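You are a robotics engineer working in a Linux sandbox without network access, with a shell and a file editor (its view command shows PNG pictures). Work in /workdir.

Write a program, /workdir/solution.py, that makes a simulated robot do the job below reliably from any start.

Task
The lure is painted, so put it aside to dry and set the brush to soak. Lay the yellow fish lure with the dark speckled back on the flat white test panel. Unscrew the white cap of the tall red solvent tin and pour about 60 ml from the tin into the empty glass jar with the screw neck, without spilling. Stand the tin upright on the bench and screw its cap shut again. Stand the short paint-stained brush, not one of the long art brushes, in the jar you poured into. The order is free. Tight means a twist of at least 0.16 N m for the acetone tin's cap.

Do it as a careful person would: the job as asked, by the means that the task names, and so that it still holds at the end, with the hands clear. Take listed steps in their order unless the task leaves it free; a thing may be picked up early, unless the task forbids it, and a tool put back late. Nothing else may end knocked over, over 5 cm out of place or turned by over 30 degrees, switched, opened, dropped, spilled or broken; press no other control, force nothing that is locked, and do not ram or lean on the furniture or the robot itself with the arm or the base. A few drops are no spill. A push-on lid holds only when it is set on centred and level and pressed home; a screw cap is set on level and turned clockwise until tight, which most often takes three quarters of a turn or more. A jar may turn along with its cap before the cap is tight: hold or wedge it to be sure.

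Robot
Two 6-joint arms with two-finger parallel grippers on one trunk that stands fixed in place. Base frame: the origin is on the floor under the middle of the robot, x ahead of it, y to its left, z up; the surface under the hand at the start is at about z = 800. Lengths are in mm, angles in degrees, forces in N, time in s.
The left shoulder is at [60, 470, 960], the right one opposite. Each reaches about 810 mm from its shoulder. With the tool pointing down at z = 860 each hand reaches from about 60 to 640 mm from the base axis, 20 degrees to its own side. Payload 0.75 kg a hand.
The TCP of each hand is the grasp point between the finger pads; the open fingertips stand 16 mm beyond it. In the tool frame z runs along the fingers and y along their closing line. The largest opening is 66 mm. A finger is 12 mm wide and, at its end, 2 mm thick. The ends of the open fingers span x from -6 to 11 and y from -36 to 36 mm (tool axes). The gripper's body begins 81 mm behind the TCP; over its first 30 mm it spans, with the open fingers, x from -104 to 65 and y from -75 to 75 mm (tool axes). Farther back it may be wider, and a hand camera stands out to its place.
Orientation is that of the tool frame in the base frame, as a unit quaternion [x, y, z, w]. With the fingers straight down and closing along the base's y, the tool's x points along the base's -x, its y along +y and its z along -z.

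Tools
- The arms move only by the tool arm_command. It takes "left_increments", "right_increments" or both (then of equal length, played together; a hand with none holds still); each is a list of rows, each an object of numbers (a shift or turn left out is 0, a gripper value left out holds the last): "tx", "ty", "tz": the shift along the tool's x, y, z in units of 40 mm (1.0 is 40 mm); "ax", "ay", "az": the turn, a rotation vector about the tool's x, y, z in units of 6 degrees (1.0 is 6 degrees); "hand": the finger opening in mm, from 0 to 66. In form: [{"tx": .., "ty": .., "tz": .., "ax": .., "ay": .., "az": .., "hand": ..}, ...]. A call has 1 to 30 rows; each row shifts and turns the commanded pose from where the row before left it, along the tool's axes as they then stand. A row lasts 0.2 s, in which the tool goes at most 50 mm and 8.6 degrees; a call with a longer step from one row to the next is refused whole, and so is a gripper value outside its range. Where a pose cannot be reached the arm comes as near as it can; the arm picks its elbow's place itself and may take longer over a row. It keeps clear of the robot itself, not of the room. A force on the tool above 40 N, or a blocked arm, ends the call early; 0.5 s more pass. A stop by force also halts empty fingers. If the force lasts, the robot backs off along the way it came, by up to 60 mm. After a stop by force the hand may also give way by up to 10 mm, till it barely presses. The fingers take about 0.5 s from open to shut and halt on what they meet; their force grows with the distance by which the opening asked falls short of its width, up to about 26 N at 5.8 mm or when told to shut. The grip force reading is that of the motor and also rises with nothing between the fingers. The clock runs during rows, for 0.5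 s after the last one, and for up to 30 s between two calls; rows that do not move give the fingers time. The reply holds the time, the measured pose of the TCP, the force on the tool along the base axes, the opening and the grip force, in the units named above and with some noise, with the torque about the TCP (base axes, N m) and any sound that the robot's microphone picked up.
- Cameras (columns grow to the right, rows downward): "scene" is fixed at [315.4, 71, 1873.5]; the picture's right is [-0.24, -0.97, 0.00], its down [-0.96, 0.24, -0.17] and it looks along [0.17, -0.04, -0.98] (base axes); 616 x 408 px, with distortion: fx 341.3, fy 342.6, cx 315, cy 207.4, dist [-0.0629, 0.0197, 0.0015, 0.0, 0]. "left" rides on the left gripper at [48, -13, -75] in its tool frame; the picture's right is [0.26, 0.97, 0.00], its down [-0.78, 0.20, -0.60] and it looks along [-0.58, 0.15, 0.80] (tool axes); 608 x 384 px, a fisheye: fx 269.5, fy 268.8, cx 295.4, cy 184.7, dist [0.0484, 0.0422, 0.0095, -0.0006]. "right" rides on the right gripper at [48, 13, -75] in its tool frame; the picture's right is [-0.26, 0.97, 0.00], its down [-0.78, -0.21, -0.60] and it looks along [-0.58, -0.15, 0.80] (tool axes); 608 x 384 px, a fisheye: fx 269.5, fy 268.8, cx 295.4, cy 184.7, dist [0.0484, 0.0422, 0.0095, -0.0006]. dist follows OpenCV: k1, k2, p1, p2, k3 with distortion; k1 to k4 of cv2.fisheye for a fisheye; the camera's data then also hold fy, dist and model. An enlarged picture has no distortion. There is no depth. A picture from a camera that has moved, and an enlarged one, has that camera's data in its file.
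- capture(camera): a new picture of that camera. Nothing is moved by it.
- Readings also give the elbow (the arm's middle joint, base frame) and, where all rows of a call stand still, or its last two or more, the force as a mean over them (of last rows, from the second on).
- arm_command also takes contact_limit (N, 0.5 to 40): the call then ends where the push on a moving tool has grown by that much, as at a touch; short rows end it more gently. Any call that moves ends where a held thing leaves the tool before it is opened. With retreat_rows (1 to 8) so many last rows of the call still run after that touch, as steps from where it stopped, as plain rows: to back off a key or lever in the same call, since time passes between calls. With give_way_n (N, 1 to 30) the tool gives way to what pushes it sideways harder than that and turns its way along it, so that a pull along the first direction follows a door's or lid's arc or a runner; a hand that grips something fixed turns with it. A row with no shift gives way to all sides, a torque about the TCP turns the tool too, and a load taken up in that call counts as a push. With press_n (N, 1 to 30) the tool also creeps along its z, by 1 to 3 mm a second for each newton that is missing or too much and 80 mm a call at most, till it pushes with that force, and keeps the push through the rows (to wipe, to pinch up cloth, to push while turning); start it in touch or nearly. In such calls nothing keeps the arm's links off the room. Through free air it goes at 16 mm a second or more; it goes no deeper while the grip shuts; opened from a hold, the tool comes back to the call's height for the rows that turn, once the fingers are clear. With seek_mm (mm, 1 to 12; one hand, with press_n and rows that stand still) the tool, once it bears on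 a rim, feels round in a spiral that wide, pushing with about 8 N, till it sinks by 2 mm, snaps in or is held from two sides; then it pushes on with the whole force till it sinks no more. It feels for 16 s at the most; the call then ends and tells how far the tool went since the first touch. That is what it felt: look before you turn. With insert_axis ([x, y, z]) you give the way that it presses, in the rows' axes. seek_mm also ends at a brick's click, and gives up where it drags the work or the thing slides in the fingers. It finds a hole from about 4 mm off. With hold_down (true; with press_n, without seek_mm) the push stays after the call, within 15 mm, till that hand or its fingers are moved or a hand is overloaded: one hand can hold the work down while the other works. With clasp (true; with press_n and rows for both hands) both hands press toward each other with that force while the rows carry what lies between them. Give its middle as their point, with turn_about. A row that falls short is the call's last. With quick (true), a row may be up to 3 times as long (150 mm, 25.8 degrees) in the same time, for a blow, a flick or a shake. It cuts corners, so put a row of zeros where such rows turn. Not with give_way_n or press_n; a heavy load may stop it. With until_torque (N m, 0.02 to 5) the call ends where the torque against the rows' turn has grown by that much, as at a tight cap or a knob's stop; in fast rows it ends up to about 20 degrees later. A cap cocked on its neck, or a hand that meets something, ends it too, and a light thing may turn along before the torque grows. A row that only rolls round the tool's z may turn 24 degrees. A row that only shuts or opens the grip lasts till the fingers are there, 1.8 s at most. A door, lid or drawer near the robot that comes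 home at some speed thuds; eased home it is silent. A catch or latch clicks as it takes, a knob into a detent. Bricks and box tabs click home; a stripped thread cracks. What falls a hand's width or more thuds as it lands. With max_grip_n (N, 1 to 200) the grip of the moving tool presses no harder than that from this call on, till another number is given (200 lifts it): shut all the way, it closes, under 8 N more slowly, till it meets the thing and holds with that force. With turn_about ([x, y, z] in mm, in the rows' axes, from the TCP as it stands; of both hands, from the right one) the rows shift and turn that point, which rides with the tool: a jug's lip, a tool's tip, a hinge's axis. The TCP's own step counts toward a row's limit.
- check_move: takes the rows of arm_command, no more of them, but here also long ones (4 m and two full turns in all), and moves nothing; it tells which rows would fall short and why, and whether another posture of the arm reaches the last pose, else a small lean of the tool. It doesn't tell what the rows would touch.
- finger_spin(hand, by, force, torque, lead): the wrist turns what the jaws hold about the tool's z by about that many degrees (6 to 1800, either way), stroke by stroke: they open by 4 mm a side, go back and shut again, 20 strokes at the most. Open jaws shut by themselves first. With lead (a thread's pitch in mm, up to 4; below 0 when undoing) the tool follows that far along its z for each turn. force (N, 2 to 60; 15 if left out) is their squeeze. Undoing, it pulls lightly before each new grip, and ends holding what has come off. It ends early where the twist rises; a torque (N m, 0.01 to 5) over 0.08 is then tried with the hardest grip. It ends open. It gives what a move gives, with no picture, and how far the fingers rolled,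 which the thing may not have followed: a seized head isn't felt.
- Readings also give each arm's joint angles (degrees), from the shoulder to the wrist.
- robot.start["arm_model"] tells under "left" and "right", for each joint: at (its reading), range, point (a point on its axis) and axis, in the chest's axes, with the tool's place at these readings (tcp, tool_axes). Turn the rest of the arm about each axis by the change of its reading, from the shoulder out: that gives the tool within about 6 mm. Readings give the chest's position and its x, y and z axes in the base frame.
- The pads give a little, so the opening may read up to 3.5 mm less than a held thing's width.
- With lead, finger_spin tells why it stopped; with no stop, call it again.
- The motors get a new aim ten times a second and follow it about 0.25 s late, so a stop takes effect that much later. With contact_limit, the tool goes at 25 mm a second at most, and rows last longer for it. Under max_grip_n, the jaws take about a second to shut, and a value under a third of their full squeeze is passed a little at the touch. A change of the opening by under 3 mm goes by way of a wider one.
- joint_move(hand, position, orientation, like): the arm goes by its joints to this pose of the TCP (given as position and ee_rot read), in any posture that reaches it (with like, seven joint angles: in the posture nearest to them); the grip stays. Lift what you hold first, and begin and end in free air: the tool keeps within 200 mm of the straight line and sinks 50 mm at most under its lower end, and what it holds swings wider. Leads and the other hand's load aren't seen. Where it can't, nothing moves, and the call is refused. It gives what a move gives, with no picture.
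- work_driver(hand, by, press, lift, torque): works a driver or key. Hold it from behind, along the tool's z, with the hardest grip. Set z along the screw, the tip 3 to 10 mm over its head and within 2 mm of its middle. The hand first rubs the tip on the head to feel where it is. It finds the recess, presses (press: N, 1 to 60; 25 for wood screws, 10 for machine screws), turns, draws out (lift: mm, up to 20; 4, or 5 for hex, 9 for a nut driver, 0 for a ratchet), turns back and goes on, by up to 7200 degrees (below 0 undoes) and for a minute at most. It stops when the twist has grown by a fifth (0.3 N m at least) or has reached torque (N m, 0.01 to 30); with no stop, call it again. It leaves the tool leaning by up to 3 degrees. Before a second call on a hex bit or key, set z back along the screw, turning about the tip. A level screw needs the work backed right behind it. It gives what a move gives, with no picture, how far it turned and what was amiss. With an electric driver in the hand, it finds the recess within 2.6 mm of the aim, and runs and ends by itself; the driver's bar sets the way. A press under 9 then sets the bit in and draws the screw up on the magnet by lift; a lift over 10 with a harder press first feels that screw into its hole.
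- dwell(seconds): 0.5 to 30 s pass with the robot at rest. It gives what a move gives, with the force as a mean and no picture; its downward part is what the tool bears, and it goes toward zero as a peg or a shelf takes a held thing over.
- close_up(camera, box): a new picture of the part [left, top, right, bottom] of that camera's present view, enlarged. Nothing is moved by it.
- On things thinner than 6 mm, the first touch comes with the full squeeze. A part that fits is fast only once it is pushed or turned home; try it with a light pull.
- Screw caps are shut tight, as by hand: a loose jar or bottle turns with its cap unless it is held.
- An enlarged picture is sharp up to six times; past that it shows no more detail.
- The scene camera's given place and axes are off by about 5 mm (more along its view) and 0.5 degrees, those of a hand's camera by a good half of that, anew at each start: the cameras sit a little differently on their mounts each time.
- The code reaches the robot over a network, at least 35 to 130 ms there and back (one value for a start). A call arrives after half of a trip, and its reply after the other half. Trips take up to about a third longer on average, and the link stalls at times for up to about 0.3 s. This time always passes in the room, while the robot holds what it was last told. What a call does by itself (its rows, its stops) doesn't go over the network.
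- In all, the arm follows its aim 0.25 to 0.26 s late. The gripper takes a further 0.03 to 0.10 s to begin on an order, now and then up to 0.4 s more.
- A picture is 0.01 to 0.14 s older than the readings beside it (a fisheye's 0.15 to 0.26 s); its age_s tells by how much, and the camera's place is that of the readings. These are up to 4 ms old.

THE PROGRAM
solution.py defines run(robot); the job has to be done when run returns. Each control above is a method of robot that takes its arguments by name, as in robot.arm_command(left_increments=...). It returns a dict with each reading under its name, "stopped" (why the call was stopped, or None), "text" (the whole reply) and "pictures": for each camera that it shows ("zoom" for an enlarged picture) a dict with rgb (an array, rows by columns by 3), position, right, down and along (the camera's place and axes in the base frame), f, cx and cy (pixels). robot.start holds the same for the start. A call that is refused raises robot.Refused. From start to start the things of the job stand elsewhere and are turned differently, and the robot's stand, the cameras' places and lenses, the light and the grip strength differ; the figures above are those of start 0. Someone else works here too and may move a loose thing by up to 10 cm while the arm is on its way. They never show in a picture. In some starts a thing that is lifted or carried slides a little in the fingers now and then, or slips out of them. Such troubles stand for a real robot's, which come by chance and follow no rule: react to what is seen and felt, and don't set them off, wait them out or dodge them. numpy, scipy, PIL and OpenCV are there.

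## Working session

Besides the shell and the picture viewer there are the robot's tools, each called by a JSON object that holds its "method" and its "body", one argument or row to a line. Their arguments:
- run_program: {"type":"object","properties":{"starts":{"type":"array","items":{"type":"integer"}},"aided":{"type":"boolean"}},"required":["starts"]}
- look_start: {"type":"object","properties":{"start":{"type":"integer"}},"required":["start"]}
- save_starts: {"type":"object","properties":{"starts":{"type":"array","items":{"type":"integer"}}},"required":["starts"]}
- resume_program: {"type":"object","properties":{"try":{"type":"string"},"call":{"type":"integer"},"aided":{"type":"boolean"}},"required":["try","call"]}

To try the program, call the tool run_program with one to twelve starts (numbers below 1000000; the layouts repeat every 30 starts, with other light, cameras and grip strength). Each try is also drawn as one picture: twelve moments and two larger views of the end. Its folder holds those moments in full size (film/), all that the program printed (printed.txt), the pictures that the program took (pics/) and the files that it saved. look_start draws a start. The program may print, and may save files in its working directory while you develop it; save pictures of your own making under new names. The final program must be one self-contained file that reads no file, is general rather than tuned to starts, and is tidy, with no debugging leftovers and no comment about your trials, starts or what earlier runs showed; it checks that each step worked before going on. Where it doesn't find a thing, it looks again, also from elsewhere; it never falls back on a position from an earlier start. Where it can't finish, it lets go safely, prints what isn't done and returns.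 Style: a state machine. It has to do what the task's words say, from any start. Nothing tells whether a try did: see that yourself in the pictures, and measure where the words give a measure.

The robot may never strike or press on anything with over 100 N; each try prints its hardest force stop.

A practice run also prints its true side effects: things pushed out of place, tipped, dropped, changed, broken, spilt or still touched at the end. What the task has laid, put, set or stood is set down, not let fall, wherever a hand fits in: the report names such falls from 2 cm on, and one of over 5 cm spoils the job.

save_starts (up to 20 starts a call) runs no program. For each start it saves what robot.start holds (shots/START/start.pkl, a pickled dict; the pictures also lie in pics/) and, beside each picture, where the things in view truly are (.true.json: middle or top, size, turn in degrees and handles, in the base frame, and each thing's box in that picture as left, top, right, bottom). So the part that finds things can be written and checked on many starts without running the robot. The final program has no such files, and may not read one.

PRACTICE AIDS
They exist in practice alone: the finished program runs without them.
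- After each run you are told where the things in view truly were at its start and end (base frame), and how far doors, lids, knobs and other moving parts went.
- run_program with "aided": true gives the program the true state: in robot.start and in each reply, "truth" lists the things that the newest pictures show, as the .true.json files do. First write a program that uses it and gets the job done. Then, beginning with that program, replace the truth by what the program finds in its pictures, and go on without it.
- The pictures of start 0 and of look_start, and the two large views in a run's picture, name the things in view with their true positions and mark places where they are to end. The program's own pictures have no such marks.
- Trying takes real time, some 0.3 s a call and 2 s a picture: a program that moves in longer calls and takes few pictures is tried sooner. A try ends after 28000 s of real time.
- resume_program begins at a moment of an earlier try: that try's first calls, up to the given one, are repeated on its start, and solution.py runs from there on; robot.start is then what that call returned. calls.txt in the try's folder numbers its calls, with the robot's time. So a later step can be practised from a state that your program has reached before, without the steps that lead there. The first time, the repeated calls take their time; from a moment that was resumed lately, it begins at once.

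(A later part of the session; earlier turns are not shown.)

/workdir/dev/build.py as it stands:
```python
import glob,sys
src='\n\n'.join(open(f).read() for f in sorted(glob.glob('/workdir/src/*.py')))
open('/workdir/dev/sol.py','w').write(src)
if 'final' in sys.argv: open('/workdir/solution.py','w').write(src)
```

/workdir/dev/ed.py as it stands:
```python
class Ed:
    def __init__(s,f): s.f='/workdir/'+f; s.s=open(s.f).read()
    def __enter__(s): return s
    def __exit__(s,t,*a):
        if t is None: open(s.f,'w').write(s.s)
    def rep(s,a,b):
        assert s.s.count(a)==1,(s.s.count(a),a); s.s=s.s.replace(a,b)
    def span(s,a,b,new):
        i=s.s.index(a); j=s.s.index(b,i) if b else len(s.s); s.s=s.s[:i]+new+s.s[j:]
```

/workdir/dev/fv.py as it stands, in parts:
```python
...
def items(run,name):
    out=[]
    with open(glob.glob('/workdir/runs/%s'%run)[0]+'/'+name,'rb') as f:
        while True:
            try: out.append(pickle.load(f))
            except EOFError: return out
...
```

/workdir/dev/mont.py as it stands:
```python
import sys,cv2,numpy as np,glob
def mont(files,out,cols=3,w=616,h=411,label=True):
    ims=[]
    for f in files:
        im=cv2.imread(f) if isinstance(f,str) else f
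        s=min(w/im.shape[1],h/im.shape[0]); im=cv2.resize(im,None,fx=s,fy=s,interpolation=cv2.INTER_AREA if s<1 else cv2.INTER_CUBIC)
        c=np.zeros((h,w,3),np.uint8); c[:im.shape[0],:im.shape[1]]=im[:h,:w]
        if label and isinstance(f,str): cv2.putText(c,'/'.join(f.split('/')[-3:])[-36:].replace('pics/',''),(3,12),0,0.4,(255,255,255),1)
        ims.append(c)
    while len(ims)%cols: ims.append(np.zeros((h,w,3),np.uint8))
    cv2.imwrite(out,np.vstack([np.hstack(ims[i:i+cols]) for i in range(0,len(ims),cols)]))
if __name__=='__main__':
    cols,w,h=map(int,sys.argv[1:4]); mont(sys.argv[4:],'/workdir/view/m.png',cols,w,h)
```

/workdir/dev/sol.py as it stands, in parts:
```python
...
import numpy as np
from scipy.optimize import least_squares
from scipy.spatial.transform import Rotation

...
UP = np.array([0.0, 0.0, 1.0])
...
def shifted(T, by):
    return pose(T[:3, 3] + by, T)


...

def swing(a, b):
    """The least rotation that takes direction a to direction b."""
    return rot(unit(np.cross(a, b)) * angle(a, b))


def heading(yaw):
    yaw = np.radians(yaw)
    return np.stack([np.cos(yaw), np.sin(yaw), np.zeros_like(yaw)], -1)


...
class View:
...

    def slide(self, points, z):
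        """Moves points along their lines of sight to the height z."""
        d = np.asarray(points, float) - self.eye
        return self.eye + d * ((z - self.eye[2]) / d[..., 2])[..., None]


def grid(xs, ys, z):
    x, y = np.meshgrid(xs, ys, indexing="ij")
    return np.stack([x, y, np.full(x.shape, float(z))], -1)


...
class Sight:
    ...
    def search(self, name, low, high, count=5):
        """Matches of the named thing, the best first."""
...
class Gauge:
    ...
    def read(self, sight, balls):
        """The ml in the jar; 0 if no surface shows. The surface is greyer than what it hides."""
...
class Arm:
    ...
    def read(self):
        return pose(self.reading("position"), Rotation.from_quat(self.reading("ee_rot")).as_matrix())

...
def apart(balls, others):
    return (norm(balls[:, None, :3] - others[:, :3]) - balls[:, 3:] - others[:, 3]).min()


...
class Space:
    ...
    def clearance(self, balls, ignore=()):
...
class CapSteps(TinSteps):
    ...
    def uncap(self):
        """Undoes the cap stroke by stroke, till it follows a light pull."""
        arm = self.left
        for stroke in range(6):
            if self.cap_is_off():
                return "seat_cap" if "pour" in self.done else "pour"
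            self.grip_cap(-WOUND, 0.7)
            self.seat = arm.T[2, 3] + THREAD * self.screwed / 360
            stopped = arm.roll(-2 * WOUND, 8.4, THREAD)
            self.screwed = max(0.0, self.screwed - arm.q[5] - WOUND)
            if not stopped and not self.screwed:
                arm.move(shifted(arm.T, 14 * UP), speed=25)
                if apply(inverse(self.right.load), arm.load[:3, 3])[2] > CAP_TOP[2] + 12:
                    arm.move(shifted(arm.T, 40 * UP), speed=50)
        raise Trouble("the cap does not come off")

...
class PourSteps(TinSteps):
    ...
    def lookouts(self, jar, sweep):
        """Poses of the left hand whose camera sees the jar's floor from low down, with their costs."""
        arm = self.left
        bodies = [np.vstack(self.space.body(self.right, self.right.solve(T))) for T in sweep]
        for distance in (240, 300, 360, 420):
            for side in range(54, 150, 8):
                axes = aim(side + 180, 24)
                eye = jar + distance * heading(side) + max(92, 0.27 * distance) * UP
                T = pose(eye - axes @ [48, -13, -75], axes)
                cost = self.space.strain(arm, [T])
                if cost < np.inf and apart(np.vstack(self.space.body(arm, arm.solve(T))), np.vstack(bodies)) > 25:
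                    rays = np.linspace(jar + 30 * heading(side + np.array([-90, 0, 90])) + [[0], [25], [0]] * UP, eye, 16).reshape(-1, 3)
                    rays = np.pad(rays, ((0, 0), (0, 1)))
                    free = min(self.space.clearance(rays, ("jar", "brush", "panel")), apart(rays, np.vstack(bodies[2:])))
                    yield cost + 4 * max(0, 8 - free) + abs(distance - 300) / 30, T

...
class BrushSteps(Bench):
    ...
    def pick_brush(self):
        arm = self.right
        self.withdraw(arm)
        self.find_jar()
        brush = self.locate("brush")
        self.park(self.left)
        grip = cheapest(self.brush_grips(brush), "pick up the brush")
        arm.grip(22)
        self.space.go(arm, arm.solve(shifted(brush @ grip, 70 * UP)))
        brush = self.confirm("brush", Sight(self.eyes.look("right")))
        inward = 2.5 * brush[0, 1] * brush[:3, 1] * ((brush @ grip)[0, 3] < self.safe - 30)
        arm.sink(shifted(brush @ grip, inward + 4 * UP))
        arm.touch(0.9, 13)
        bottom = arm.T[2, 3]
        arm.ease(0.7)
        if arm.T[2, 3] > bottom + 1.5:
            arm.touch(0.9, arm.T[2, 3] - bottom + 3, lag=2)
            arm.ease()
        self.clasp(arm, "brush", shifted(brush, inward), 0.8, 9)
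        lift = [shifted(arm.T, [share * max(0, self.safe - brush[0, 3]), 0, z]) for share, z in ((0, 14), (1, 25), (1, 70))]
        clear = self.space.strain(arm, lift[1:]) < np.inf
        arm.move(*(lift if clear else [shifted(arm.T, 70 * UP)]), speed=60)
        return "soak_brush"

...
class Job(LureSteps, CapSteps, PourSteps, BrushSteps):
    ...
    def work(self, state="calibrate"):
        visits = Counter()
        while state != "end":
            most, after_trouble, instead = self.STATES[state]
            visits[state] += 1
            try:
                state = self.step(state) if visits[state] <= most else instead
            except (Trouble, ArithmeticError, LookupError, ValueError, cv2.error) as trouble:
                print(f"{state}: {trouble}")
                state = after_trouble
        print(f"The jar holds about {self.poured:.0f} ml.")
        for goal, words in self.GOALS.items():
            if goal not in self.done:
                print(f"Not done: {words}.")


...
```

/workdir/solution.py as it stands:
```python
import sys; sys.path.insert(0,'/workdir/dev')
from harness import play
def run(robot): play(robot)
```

```bash
cd /workdir; cp -r src old/src_036; python3 dev/sm.py 036 | grep -v SLID | grep -v " done 5"; for s in 86 87; do grep -B14 -A5 "TROUBLE" runs/036_start$s/out.txt | cut -c1-170 | tr -s ' ' | grep -v "touch/move.*M[-0-9./]* $"; done; python3 - <<'E'
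import sys,glob,re; sys.path.insert(0,'dev')
from fv import *
r=[r for n,k,r,i in items('036_start94','log.pkl') if r.get('truth')]
seen={}
for x in r:
    for t in x['truth']: seen[t['name']]=t
for n in ('waste paint jar',"acetone tin's cap",'acetone tin','stained paint brush'): print(seen[n])
print([ (i,r['text'][-300:]) for n,k,r,i in items('036_start94','log.pkl') if re.search('sound|heard|thud|click|crack',r.get('text',''))][:3])
E
```

```text
     REFUSED joint_move soak_brush/go/travel/jump it found no way there; nothing moved
     241 MOVED brush [65, 74, 0, 2, 9]
     TROUBLE pick_brush the right hand has not got the brush
     234 MOVED brush [-18, -68, 0, 3, 9]
     TROUBLE pick_brush the right hand has not got the brush
 238 370 pick_brush/grip r p[ 225.9 -559.9 1109.5] e4.1 q[-28 -31 109 -2 101 -6] w21.6 F9/4 M0.02/0.01 
 239 376 go/travel r p[ 294.2 -257.1 885.6] e2.1 q[ 26 -8 149 75 27 -117] w21.6 F7/6 M-0.06/0.33 
 240 look pick_brush right marks 17
 fit pick_brush/confirm/shows 0.46 0.93 [ 308.8 -208.6 800. ] d [2.7 2.9 0. 0. 0. 0.8]
 241 378 sink/move r p[ 294.9 -254. 829.2] e2.9 q[ 26 6 150 104 27 -150] w21.6 F7/6 M-0.06/-0.14 brush[380,-140,803,73,9] 
 242 379 sink/nudge r p[ 294.3 -255.4 817.7] e1.1 q[ 25 9 151 108 30 -156] w22.4 F14/13 M-0.05/0.06 
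 248 384 pick_brush/ease r p[ 295.7 -255.7 817.9] e1.3 q[ 25 9 151 111 30 -159] w21.6 F6/-1 M-0.01/0.19 
 249 385 pick_brush/clasp/grip r p[ 295.6 -255.1 818. ] e1.3 q[ 25 9 151 111 30 -158] w0.0 F6/-0 M-0.02/0.21 
 250 386 pick_brush/clasp/grip r p[ 297.3 -254.4 818.5] e3.2 q[ 25 9 151 112 30 -159] w22.0 F4/-1 M-0.03/0.19 
TROUBLE pick_brush the right hand has not got the brush
STATE pick_brush call 250 t 386.5 cpu 24
 251 388 rise/move r p[ 296.8 -255. 834.4] e4.1 q[ 26 5 150 103 28 -150] w22.0 F9/-9 M-0.01/0.13 
 252 392 go/travel r p[ 225.9 -559.7 1111.4] e4.4 q[ -28 -31 109 -2 101 -160] w22.0 F10/-9 M0.00/-0.01 
 search jar ['0.81', '0.00', '0.00', '0.00'] [ 481.9 -159.2] 0 err [-6.1 1.8]
 search brush ['0.03', '0.01', '0.01', '0.00'] [ 280.7 -216.5] 147 err [-99.3 -76.5]
 234 356 sink/move r p[ 290.6 -141.7 825.6] e2.7 q[ 62 41 79 -13 88 -22] w22.3 F4/4 M-0.03/-0.04 brush[281,-258,803,-90,9] 
 235 358 sink/nudge r p[ 292. -141.5 816.8] e1.2 q[ 62 42 79 -13 86 -22] w22.3 F6/6 M-0.03/-0.14 
 245 365 pick_brush/ease r p[ 292.5 -142.2 813.4] e0.4 q[ 62 42 79 -13 86 -22] w22.3 F9/-6 M-0.02/0.01 
 246 366 pick_brush/clasp/grip r p[ 292.7 -142.2 813.6] e0.6 q[ 62 42 79 -13 86 -22] w0.0 F6/-4 M-0.05/-0.12 
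 247 368 pick_brush/clasp/grip r p[ 292.7 -142.2 813.7] e0.7 q[ 62 42 79 -13 86 -22] w22.1 F6/-5 M0.00/-0.08 
TROUBLE pick_brush the right hand has not got the brush
STATE pick_brush call 247 t 367.6 cpu 23
 248 369 rise/move r p[ 293. -142.2 852.2] e1.5 q[ 62 39 78 -13 91 -23] w22.1 F9/-9 M-0.04/0.02 
 249 373 go/travel r p[ 230.6 -558.1 1109.9] e1.8 q[-27 -31 108 1 99 -21] w22.1 F12/6 M0.01/-0.04 
 search jar ['0.82', '0.00', '0.00', '0.00'] [ 437.8 -317. ] 0 err [-10.2 -3. ]
 search brush ['0.01', '0.01'] [ 270.6 -202.4] -87 err [-10.4 55.6]
{'name': 'waste paint jar', 'centre': [452.0, -228.0, 850.0], 'size': [72.0, 72.0, 100.0], 'yaw': 132.0, 'tilt': 0, 'foot_top_z': [800.0, 900.0]}
{'name': "acetone tin's cap", 'centre': [339.0, 104.0, 965.0], 'size': [31.0, 31.0, 19.0], 'yaw': 95.0, 'tilt': 0, 'foot_top_z': [956.0, 975.0]}
{'name': 'acetone tin', 'centre': [339.0, 104.0, 886.0], 'size': [52.0, 52.0, 172.0], 'yaw': -116.0, 'tilt': 0, 'foot_top_z': [800.0, 972.0]}
{'name': 'stained paint brush', 'centre': [458.0, -221.0, 859.0], 'size': [117.0, 9.0, 6.0], 'yaw': -169.0, 'tilt': 68, 'foot_top_z': [804.0, 915.0]}
[]
```

View /workdir/runs/036_start94/film.png

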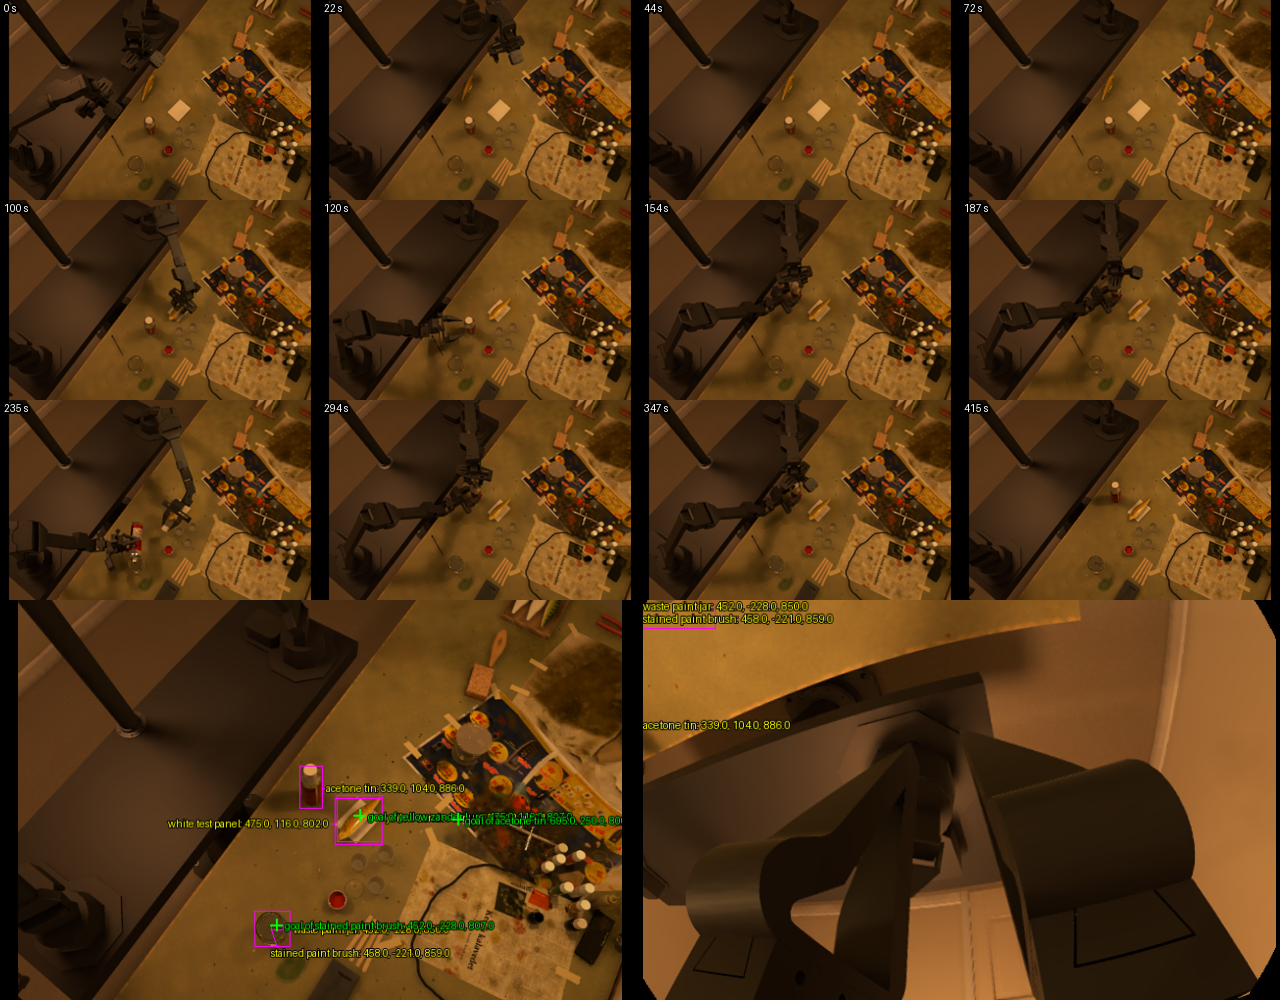

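```bash
cd /workdir && for d in runs/03[2356]_start*; do n=$(grep -c "STATE pick_brush" $d/out.txt); t=$(grep -c "TROUBLE pick_brush" $d/out.txt); [ $n -gt $((t+1)) ] && echo $d $n $t; done; python3 - <<'E'
import ast,re,collections
src=open('/workdir/dev/sol.py').read(); t=ast.parse(src)
words=collections.Counter(re.findall(r'[A-Za-z_]\w*',src))
names=set()
for n in ast.walk(t):
    if isinstance(n,(ast.FunctionDef,ast.ClassDef)): names.add(n.name)
    if isinstance(n,ast.Name) and isinstance(n.ctx,ast.Store): names.add(n.id)
    if isinstance(n,ast.Attribute) and isinstance(n.ctx,ast.Store): names.add(n.attr)
    if isinstance(n,ast.alias): names.add(n.asname or n.name)
print([n for n in names if words[n]<2])
for f in ast.walk(t):
    if isinstance(f,ast.FunctionDef):
        st={n.id for n in ast.walk(f) if isinstance(n,ast.Name) and isinstance(n.ctx,ast.Store)}|{a.arg for a in f.args.args}
        ld={n.id for n in ast.walk(f) if isinstance(n,ast.Name) and isinstance(n.ctx,ast.Load)}
        if st-ld-{'_','self'}: print(f.name,st-ld)
print([i+1 for i,l in enumerate(src.split('\n')) if len(l)>120], len(src.split('\n')), len(src))
E
```

```text
runs/032_start28 2 0
['slide', 'swing', 'least_squares', 'run']
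uncap {'stroke'}
[1633, 1635, 1769] 1856 85223
```

```bash
cd /workdir/dev && awk 'length>120' sol.py; python3 - <<'E'
from ed import Ed
with Ed('src/00_geometry.py') as e:
    e.rep("from scipy.optimize import least_squares\n","")
    e.span("def swing(a, b):","def heading(","")
    e.span("\n    def slide(self, points, z):","\n\ndef grid(","")
with Ed('src/40_job.py') as e:
    e.rep('''        for stroke in range(6):
            if self.cap_is_off''','''        for _ in range(6):
            if self.cap_is_off''')
    e.rep("LookupError, ValueError,","LookupError, TypeError, ValueError,")
    e.span("                    rays = np.linspace(jar + 30","                    yield cost + 4 * max(0, 8 - free)",'''                    watched = jar + 30 * heading(side + np.array([-90, 0, 90])) + [[0], [25], [0]] * UP
                    rays = np.pad(np.linspace(watched, eye, 16).reshape(-1, 3), ((0, 0), (0, 1)))
                    free = min(self.space.clearance(rays, ("jar", "brush", "panel")),
                               apart(rays, np.vstack(bodies[2:])))
''')
    e.rep('''        lift = [shifted(arm.T, [share * max(0, self.safe - brush[0, 3]), 0, z]) for share, z in ((0, 14), (1, 25), (1, 70))]
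''','''        away = max(0, self.safe - brush[0, 3])
        lift = [shifted(arm.T, by) for by in ([0, 0, 14], [away, 0, 25], [away, 0, 70])]
''')
E
cd /workdir; python3 dev/build.py final; awk 'length>120' solution.py; grep -n "#" solution.py | cut -c1-170
```

```text
                    rays = np.linspace(jar + 30 * heading(side + np.array([-90, 0, 90])) + [[0], [25], [0]] * UP, eye, 16).reshape(-1, 3)
                    free = min(self.space.clearance(rays, ("jar", "brush", "panel")), apart(rays, np.vstack(bodies[2:])))
        lift = [shifted(arm.T, [share * max(0, self.safe - brush[0, 3]), 0, z]) for share, z in ((0, 14), (1, 25), (1, 70))]
25:# ---------------------------------------------------------------- geometry
245:# ---------------------------------------------------------------- self-calibration
431:# ---------------------------------------------------------------- finding things
432:#
433:# A thing's look is a list of probes. Each probe is a pair of points in the thing's frame whose
434:# log colours should differ in a given way. The points of a pair move apart with a tolerance.
438:COARSE, FINE = (2.5, 1.5, 1.0, 0.8), (1.5, 1.0, 0.6, 0.4)   # tolerances for the rounds of a fit
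530:# A pose, with the mean score of the worse half of the probes (high if the whole thing shows)
531:# and that of the better half (high if part of it shows).
672:# ---------------------------------------------------------------- arms and cameras
698:        self.drift = np.zeros(6)    # the way each joint last moved, -1 to 1
699:        self.bias = np.zeros(6)     # lag that the friction model leaves unexplained
700:        self.held = None            # the name of the thing in the hand
701:        self.hold = pose()          # its pose in the tool frame
702:        self.firm = 0.0             # the least opening at which it can still be there
953:# ---------------------------------------------------------------- room to move
955:POSTS = {   # things on the bench as upright cylinders: x, y, radius, height
963:BALLS = {   # things in a hand as balls: x, y, z, radius
971:STAND = 188, 840    # the robot keeps its arms beyond this x or above this z
1102:# ---------------------------------------------------------------- the job
1104:SEARCHED = (190, -540), (800, 580)      # the part of the bench that the hands can reach
1105:WOUND = 166.0                           # how far the wrist rolls either way
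1106:THREAD = 3.7                            # pitch of the cap's thread
1107:PORTION = 60.0                          # ml to pour
1108:ML_PER_DEGREE, AFTERFLOW = 13.0, 8.0    # ml that a further degree gives, and that the same tilt gives again
1109:WAIST = 85.0                            # the height at which the tin is held
1110:CAP_TOP, LIP = np.array([[0.0, 0, 175], [0, -12, 172]])     # in the tin's frame
1112:# Half the size and the height of what shows from above, and the least scores (see Match)
1113:# at which a thing counts as found anywhere and as still in its place.
1149:        self.missed = {}        # where a thing was looked for in vain
1150:        self.overview = None    # the bench as it looked at first
1151:        self.safe = 0.0         # from this x on, a thing is well away from the bench's edge and the robot
1374:    stands = ()     # a spot where the tin has stood safely
1489:    screwed = 540.0     # how far the cap is turned down from the start of the thread
1490:    seat = 0.0          # the tool's height when the cap in its grip is at the start of the thread
1598:    way_back = ()   # tool poses that right the tin beside the jar
1709:    bare_jar = None     # the jar from above, without the brush
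1797:    # state: how often it may be entered, the state after trouble in it, the state when it is given up
```

```bash
cd /workdir && wc solution.py && head -40 solution.py && python3 -c "import ast;ast.parse(open('solution.py').read())" && grep -n "truth\|open(" solution.py | head
```

```text
 1846 10606 84872 solution.py
"""Put the lure on the test panel, pour solvent into the jar, shut the tin and soak the brush.

Lengths are in mm and angles in degrees; poses are 4 x 4 matrices in the base frame.
"""
from collections import Counter, namedtuple
from contextlib import suppress
from itertools import groupby

import cv2
import numpy as np
from scipy.spatial.transform import Rotation

BENCH = 800.0
UP = np.array([0.0, 0.0, 1.0])


class Trouble(Exception):
    """A step did not work out."""


class Refusal(Trouble):
    """The robot would not do a call, and nothing has moved."""


# ---------------------------------------------------------------- geometry

def rot(vector):
    return cv2.Rodrigues(np.radians(np.asarray(vector, float)))[0]


def rotvec(matrix):
    return np.degrees(Rotation.from_matrix(matrix[:3, :3]).as_rotvec())


def pose(position=(0, 0, 0), axes=None):
    T = np.eye(4)
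    T[:3, 3] = position
    if axes is not None:
        T[:3, :3] = axes[:3, :3]
    return T
```

{"method": "run_program", "body": {
  "starts": [100,101,102,103,104,105,106,107,108,109,110,111]
}}

```text
start 100: the program ran to its end; ended at 501 s after 348 calls; force stops 0; side effects: spilled 84 ml or g; something was spilt; picture: runs/037_start100/film.png
truly, at the start (base frame, mm): yellow zander lure middle [337.0, 280.0, 810.0], turned -148.0 degrees; white test panel middle [493.0, 232.0, 802.0], turned -160.0 degrees; acetone tin middle [385.0, -91.0, 886.0], turned 180.0 degrees; waste paint jar middle [423.0, -295.0, 850.0], turned -107.0 degrees; painting bench top top [695.0, 250.0, 800.0], turned -90.0 degrees; stained paint brush middle [306.0, -102.0, 803.0], turned -86.0 degrees; acetone tin's cap middle [385.0, -91.0, 965.0], turned 180.0 degrees; plastic mixing cup middle [535.0, 15.0, 821.0], turned -90.0 degrees; china pot of red paint middle [540.0, -90.0, 815.0], turned -90.0 degrees; plastic mixing cup middle [580.0, 70.0, 821.0], turned -90.0 degrees; plastic mixing cup middle [600.0, -10.0, 821.0], turned -90.0 degrees
truly, at the end (base frame, mm): yellow zander lure middle [498.0, 233.0, 814.0], turned 20.0 degrees; white test panel middle [493.0, 232.0, 802.0], turned -160.0 degrees; acetone tin middle [321.0, 89.0, 886.0], turned -166.0 degrees; waste paint jar middle [423.0, -295.0, 850.0], turned -107.0 degrees; painting bench top top [695.0, 250.0, 800.0], turned -90.0 degrees; stained paint brush middle [432.0, -288.0, 860.0], turned -171.0 degrees
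pour: the level in the jar does not rise
The jar holds about 59 ml.

start 101: the program ran to its end; ended at 401 s after 250 calls; force stops 0; side effects: none; picture: runs/037_start101/film.png
truly, at the start (base frame, mm): yellow zander lure middle [376.0, 302.0, 810.0], turned -177.0 degrees; white test panel middle [535.0, 327.0, 802.0], turned -97.0 degrees; acetone tin middle [494.0, 89.0, 886.0], turned 78.0 degrees; waste paint jar middle [482.0, -180.0, 850.0], turned 17.0 degrees; painting bench top top [745.0, 300.0, 800.0], turned -90.0 degrees; stained paint brush middle [378.0, -242.0, 803.0], turned -87.0 degrees; acetone tin's cap middle [494.0, 89.0, 965.0], turned 78.0 degrees; plastic mixing cup middle [585.0, 65.0, 821.0], turned -90.0 degrees; china pot of red paint middle [590.0, -40.0, 815.0], turned -90.0 degrees; plastic mixing cup middle [630.0, 120.0, 821.0], turned -90.0 degrees
truly, at the end (base frame, mm): yellow zander lure middle [536.0, 320.0, 814.0], turned 86.0 degrees; white test panel middle [535.0, 327.0, 802.0], turned -97.0 degrees; acetone tin middle [351.0, 105.0, 886.0], turned 83.0 degrees; waste paint jar middle [482.0, -180.0, 850.0], turned 17.0 degrees; painting bench top top [745.0, 300.0, 800.0], turned -90.0 degrees; stained paint brush middle [484.0, -177.0, 863.0], turned -166.0 degrees
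The jar holds about 57 ml.

start 102: the program ran to its end; ended at 406 s after 262 calls; force stops 0; side effects: none; picture: runs/037_start102/film.png
truly, at the start (base frame, mm): yellow zander lure middle [393.0, 74.0, 810.0], turned 3.0 degrees; white test panel middle [468.0, 172.0, 802.0], turned -154.0 degrees; acetone tin middle [284.0, -32.0, 886.0], turned -37.0 degrees; waste paint jar middle [484.0, -204.0, 850.0], turned -78.0 degrees; painting bench top top [695.0, 250.0, 800.0], turned -90.0 degrees; stained paint brush middle [291.0, -293.0, 803.0], turned -9.0 degrees; acetone tin's cap middle [284.0, -32.0, 965.0], turned -37.0 degrees; plastic mixing cup middle [535.0, 15.0, 821.0], turned -90.0 degrees; china pot of red paint middle [540.0, -90.0, 815.0], turned -90.0 degrees; plastic mixing cup middle [580.0, 70.0, 821.0], turned -90.0 degrees
truly, at the end (base frame, mm): yellow zander lure middle [475.0, 174.0, 814.0], turned 27.0 degrees; white test panel middle [468.0, 172.0, 802.0], turned -154.0 degrees; acetone tin middle [339.0, 141.0, 886.0], turned -46.0 degrees; waste paint jar middle [484.0, -204.0, 850.0], turned -78.0 degrees; painting bench top top [695.0, 250.0, 800.0], turned -90.0 degrees; stained paint brush middle [486.0, -206.0, 863.0], turned -146.0 degrees
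truly, parts that move: pressure regulator knob turns from 0 (shut) to 300 (open) degrees: 120 at the start, 120 to 120 on the way, 120 at the end
The jar holds about 62 ml.

start 103: the program ran to its end; ended at 399 s after 251 calls; force stops 0; side effects: none; picture: runs/037_start103/film.png
truly, at the start (base frame, mm): yellow zander lure middle [317.0, 168.0, 810.0], turned 167.0 degrees; white test panel middle [492.0, 195.0, 802.0], turned -160.0 degrees; acetone tin middle [254.0, -27.0, 886.0], turned -98.0 degrees; waste paint jar middle [464.0, -361.0, 850.0], turned -125.0 degrees; painting bench top top [695.0, 200.0, 800.0], turned -90.0 degrees; stained paint brush middle [265.0, -180.0, 803.0], turned 56.0 degrees; acetone tin's cap middle [254.0, -27.0, 965.0], turned -98.0 degrees; plastic mixing cup middle [535.0, -35.0, 821.0], turned -90.0 degrees; plastic mixing cup middle [580.0, 20.0, 821.0], turned -90.0 degrees; china pot of red paint middle [540.0, -140.0, 815.0], turned -90.0 degrees; plastic mixing cup middle [600.0, -60.0, 821.0], turned -90.0 degrees
truly, at the end (base frame, mm): yellow zander lure middle [496.0, 195.0, 814.0], turned 21.0 degrees; white test panel middle [492.0, 195.0, 802.0], turned -160.0 degrees; acetone tin middle [324.0, 86.0, 886.0], turned -126.0 degrees; waste paint jar middle [464.0, -361.0, 850.0], turned -125.0 degrees; painting bench top top [695.0, 200.0, 800.0], turned -90.0 degrees; stained paint brush middle [475.0, -359.0, 860.0], turned 176.0 degrees; sponge middle [550.0, -490.0, 816.0]
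The jar holds about 60 ml.

start 104: the program ran to its end; ended at 386 s after 253 calls; force stops 0; side effects: none; picture: runs/037_start104/film.png
truly, at the start (base frame, mm): yellow zander lure middle [449.0, 224.0, 810.0], turned -176.0 degrees; white test panel middle [463.0, 327.0, 802.0], turned 98.0 degrees; acetone tin middle [251.0, 127.0, 886.0], turned -89.0 degrees; waste paint jar middle [376.0, -147.0, 850.0], turned 7.0 degrees; painting bench top top [695.0, 350.0, 800.0], turned -90.0 degrees; stained paint brush middle [303.0, -41.0, 803.0], turned -44.0 degrees; acetone tin's cap middle [251.0, 127.0, 965.0], turned -89.0 degrees; plastic mixing cup middle [535.0, 115.0, 821.0], turned -90.0 degrees; china pot of red paint middle [540.0, 10.0, 815.0], turned -90.0 degrees; plastic mixing cup middle [580.0, 170.0, 821.0], turned -90.0 degrees; plastic mixing cup middle [600.0, 90.0, 821.0], turned -90.0 degrees
truly, at the end (base frame, mm): yellow zander lure middle [458.0, 335.0, 814.0], turned 100.0 degrees; white test panel middle [462.0, 326.0, 802.0], turned 98.0 degrees; acetone tin middle [405.0, 158.0, 886.0], turned -122.0 degrees; waste paint jar middle [376.0, -147.0, 850.0], turned 7.0 degrees; painting bench top top [695.0, 350.0, 800.0], turned -90.0 degrees; stained paint brush middle [380.0, -149.0, 863.0], turned -143.0 degrees; rinsing tub's lid middle [623.0, 551.0, 887.0], turned -90.0 degrees
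truly, parts that move: pressure regulator knob turns from 0 (shut) to 300 (open) degrees: 120 at the start, 120 to 120 on the way, 120 at the end
The jar holds about 59 ml.

start 105: the program ran to its end; ended at 414 s after 266 calls; force stops 0; side effects: none; picture: runs/037_start105/film.png
truly, at the start (base frame, mm): yellow zander lure middle [348.0, 210.0, 810.0], turned -87.0 degrees; white test panel middle [552.0, 164.0, 802.0], turned -26.0 degrees; acetone tin middle [438.0, -10.0, 886.0], turned -40.0 degrees; waste paint jar middle [379.0, -285.0, 850.0], turned -133.0 degrees; painting bench top top [695.0, 250.0, 800.0], turned -90.0 degrees; stained paint brush middle [335.0, -169.0, 803.0], turned 14.0 degrees; acetone tin's cap middle [438.0, -10.0, 965.0], turned -40.0 degrees; china pot of red paint middle [540.0, -90.0, 815.0], turned -90.0 degrees; plastic mixing cup middle [535.0, 15.0, 821.0], turned -90.0 degrees; plastic mixing cup middle [580.0, 70.0, 821.0], turned -90.0 degrees
truly, at the end (base frame, mm): yellow zander lure middle [562.0, 163.0, 814.0], turned -26.0 degrees; white test panel middle [552.0, 164.0, 802.0], turned -26.0 degrees; acetone tin middle [340.0, 85.0, 886.0], turned -30.0 degrees; waste paint jar middle [379.0, -285.0, 850.0], turned -133.0 degrees; painting bench top top [695.0, 250.0, 800.0], turned -90.0 degrees; stained paint brush middle [387.0, -280.0, 860.0], turned -179.0 degrees; sponge middle [550.0, -440.0, 816.0]
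The jar holds about 62 ml.

start 106: the program ran to its end; ended at 383 s after 247 calls; force stops 0; side effects: none; picture: runs/037_start106/film.png
truly, at the start (base frame, mm): yellow zander lure middle [379.0, 261.0, 810.0], turned -29.0 degrees; white test panel middle [554.0, 162.0, 802.0], turned -157.0 degrees; acetone tin middle [387.0, 56.0, 886.0], turned -109.0 degrees; waste paint jar middle [484.0, -298.0, 850.0], turned 170.0 degrees; painting bench top top [695.0, 250.0, 800.0], turned -90.0 degrees; stained paint brush middle [275.0, -94.0, 803.0], turned 76.0 degrees; acetone tin's cap middle [387.0, 56.0, 965.0], turned -109.0 degrees; plastic mixing cup middle [535.0, 15.0, 821.0], turned -90.0 degrees; plastic mixing cup middle [580.0, 70.0, 821.0], turned -90.0 degrees; china pot of red paint middle [540.0, -90.0, 815.0], turned -90.0 degrees; plastic mixing cup middle [600.0, -10.0, 821.0], turned -90.0 degrees
truly, at the end (base frame, mm): yellow zander lure middle [564.0, 161.0, 814.0], turned -1.0 degrees; white test panel middle [554.0, 162.0, 802.0], turned -157.0 degrees; acetone tin middle [377.0, 144.0, 886.0], turned -109.0 degrees; waste paint jar middle [484.0, -298.0, 850.0], turned 170.0 degrees; painting bench top top [695.0, 250.0, 800.0], turned -90.0 degrees; stained paint brush middle [484.0, -294.0, 863.0], turned 162.0 degrees
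The jar holds about 61 ml.

start 107: the program ran to its end; ended at 647 s after 436 calls; force stops 0; side effects: spilled 129 ml or g; something was spilt; picture: runs/037_start107/film.png
truly, at the start (base frame, mm): yellow zander lure middle [511.0, 289.0, 810.0], turned -95.0 degrees; white test panel middle [676.0, 282.0, 802.0], turned -21.0 degrees; acetone tin middle [373.0, 134.0, 886.0], turned -12.0 degrees; waste paint jar middle [431.0, -133.0, 850.0], turned -85.0 degrees; painting bench top top [745.0, 300.0, 800.0], turned -90.0 degrees; stained paint brush middle [391.0, -34.0, 803.0], turned -33.0 degrees; acetone tin's cap middle [373.0, 134.0, 965.0], turned -12.0 degrees; rinsing tub's lid middle [673.0, 501.0, 887.0], turned -90.0 degrees; china pot of red paint middle [590.0, -40.0, 815.0], turned -90.0 degrees; plastic mixing cup middle [585.0, 65.0, 821.0], turned -90.0 degrees; rinsing tub middle [673.0, 501.0, 843.0], turned -90.0 degrees; plastic mixing cup middle [630.0, 120.0, 821.0], turned -90.0 degrees
truly, at the end (base frame, mm): yellow zander lure middle [680.0, 276.0, 814.0], turned -32.0 degrees; white test panel middle [676.0, 282.0, 802.0], turned -21.0 degrees; acetone tin middle [372.0, 137.0, 886.0], turned -7.0 degrees; waste paint jar middle [431.0, -133.0, 850.0], turned -85.0 degrees; painting bench top top [745.0, 300.0, 800.0], turned -90.0 degrees; stained paint brush middle [433.0, -133.0, 863.0], turned -77.0 degrees
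pour: the level in the jar does not rise
pour: the level in the jar does not rise
pour: the level in the jar does not rise
pour: the level in the jar does not rise
The jar holds about 20 ml.
Not done: pouring the solvent.

start 108: the program ran to its end; ended at 400 s after 264 calls; force stops 0; side effects: none; picture: runs/037_start108/film.png
truly, at the start (base frame, mm): yellow zander lure middle [366.0, 347.0, 810.0], turned -151.0 degrees; white test panel middle [650.0, 293.0, 803.0], turned -91.0 degrees; acetone tin middle [292.0, 214.0, 886.0], turned 15.0 degrees; waste paint jar middle [502.0, -181.0, 850.0], turned -84.0 degrees; painting bench top top [695.0, 350.0, 800.0], turned -90.0 degrees; stained paint brush middle [281.0, -207.0, 803.0], turned 109.0 degrees; acetone tin's cap middle [292.0, 214.0, 965.0], turned 15.0 degrees; plastic mixing cup middle [535.0, 115.0, 821.0], turned -90.0 degrees; china pot of red paint middle [540.0, 10.0, 815.0], turned -90.0 degrees; plastic mixing cup middle [580.0, 170.0, 821.0], turned -90.0 degrees; plastic mixing cup middle [600.0, 90.0, 821.0], turned -90.0 degrees
truly, at the end (base frame, mm): yellow zander lure middle [657.0, 286.0, 815.0], turned -42.0 degrees; white test panel middle [650.0, 293.0, 803.0], turned -91.0 degrees; acetone tin middle [324.0, 79.0, 886.0], turned 12.0 degrees; waste paint jar middle [502.0, -181.0, 850.0], turned -84.0 degrees; painting bench top top [695.0, 350.0, 800.0], turned -90.0 degrees; stained paint brush middle [501.0, -181.0, 863.0], turned 167.0 degrees; rinsing tub's lid middle [623.0, 551.0, 887.0], turned -90.0 degrees
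The jar holds about 61 ml.

start 109: the program ran to its end; ended at 384 s after 253 calls; force stops 0; side effects: none; picture: runs/037_start109/film.png
truly, at the start (base frame, mm): yellow zander lure middle [282.0, 165.0, 810.0], turned 99.0 degrees; white test panel middle [481.0, 141.0, 802.0], turned 159.0 degrees; acetone tin middle [432.0, -101.0, 886.0], turned 45.0 degrees; waste paint jar middle [373.0, -298.0, 850.0], turned -107.0 degrees; painting bench top top [695.0, 200.0, 800.0], turned -90.0 degrees; stained paint brush middle [326.0, -163.0, 803.0], turned -77.0 degrees; acetone tin's cap middle [432.0, -101.0, 965.0], turned 45.0 degrees; plastic mixing cup middle [535.0, -35.0, 821.0], turned -90.0 degrees; china pot of red paint middle [540.0, -140.0, 815.0], turned -90.0 degrees; plastic mixing cup middle [580.0, 20.0, 821.0], turned -90.0 degrees; plastic mixing cup middle [600.0, -60.0, 821.0], turned -90.0 degrees
truly, at the end (base frame, mm): yellow zander lure middle [492.0, 135.0, 814.0], turned -20.0 degrees; white test panel middle [481.0, 141.0, 802.0], turned 159.0 degrees; acetone tin middle [365.0, 191.0, 886.0], turned 86.0 degrees; waste paint jar middle [373.0, -298.0, 850.0], turned -107.0 degrees; painting bench top top [695.0, 200.0, 800.0], turned -90.0 degrees; stained paint brush middle [378.0, -299.0, 863.0], turned -136.0 degrees; acetone tin's cap middle [365.0, 191.0, 965.0], turned -62.0 degrees; sponge middle [550.0, -490.0, 816.0]
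The jar holds about 57 ml.

start 110: the program ran to its end; ended at 404 s after 272 calls; force stops 0; side effects: none; picture: runs/037_start110/film.png
truly, at the start (base frame, mm): yellow zander lure middle [348.0, 260.0, 810.0], turned 19.0 degrees; white test panel middle [544.0, 165.0, 802.0], turned -105.0 degrees; acetone tin middle [387.0, 40.0, 886.0], turned 11.0 degrees; waste paint jar middle [469.0, -173.0, 850.0], turned -178.0 degrees; painting bench top top [695.0, 250.0, 800.0], turned -90.0 degrees; stained paint brush middle [276.0, -182.0, 803.0], turned -38.0 degrees; acetone tin's cap middle [387.0, 40.0, 965.0], turned 11.0 degrees; plastic mixing cup middle [535.0, 15.0, 821.0], turned -90.0 degrees; plastic mixing cup middle [580.0, 70.0, 821.0], turned -90.0 degrees; china pot of red paint middle [540.0, -90.0, 815.0], turned -90.0 degrees; plastic mixing cup middle [600.0, -10.0, 821.0], turned -90.0 degrees
truly, at the end (base frame, mm): yellow zander lure middle [556.0, 167.0, 814.0], turned 15.0 degrees; white test panel middle [545.0, 163.0, 802.0], turned -105.0 degrees; acetone tin middle [362.0, 119.0, 886.0], turned 22.0 degrees; waste paint jar middle [469.0, -173.0, 850.0], turned -178.0 degrees; painting bench top top [695.0, 250.0, 800.0], turned -90.0 degrees; stained paint brush middle [466.0, -170.0, 863.0], turned -173.0 degrees; sponge middle [550.0, -440.0, 816.0]
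pick_brush: the right hand has not got the brush
The jar holds about 57 ml.

start 111: the program ran to its end; ended at 388 s after 251 calls; force stops 0; side effects: none; picture: runs/037_start111/film.png
truly, at the start (base frame, mm): yellow zander lure middle [370.0, 220.0, 810.0], turned -127.0 degrees; white test panel middle [592.0, 152.0, 802.0], turned -173.0 degrees; acetone tin middle [464.0, -46.0, 886.0], turned 157.0 degrees; waste paint jar middle [411.0, -235.0, 850.0], turned 153.0 degrees; painting bench top top [695.0, 150.0, 800.0], turned -90.0 degrees; stained paint brush middle [253.0, -183.0, 803.0], turned -73.0 degrees; acetone tin's cap middle [464.0, -46.0, 965.0], turned 157.0 degrees; plastic mixing cup middle [535.0, -85.0, 821.0], turned -90.0 degrees; china pot of red paint middle [540.0, -190.0, 815.0], turned -90.0 degrees; plastic mixing cup middle [600.0, -110.0, 821.0], turned -90.0 degrees; plastic mixing cup middle [580.0, -30.0, 821.0], turned -90.0 degrees; clean stirring stick middle [625.0, -230.0, 801.0], turned -94.0 degrees; clean stirring stick middle [641.0, -232.0, 801.0], turned -91.0 degrees
truly, at the end (base frame, mm): yellow zander lure middle [598.0, 148.0, 814.0], turned -4.0 degrees; white test panel middle [592.0, 153.0, 802.0], turned -174.0 degrees; acetone tin middle [365.0, 105.0, 886.0], turned -168.0 degrees; waste paint jar middle [411.0, -235.0, 850.0], turned 153.0 degrees; painting bench top top [695.0, 150.0, 800.0], turned -90.0 degrees; stained paint brush middle [421.0, -229.0, 860.0], turned -164.0 degrees; sponge middle [550.0, -540.0, 816.0]; sanding block middle [555.0, 590.0, 815.0], turned -78.0 degrees
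The jar holds about 60 ml.
```

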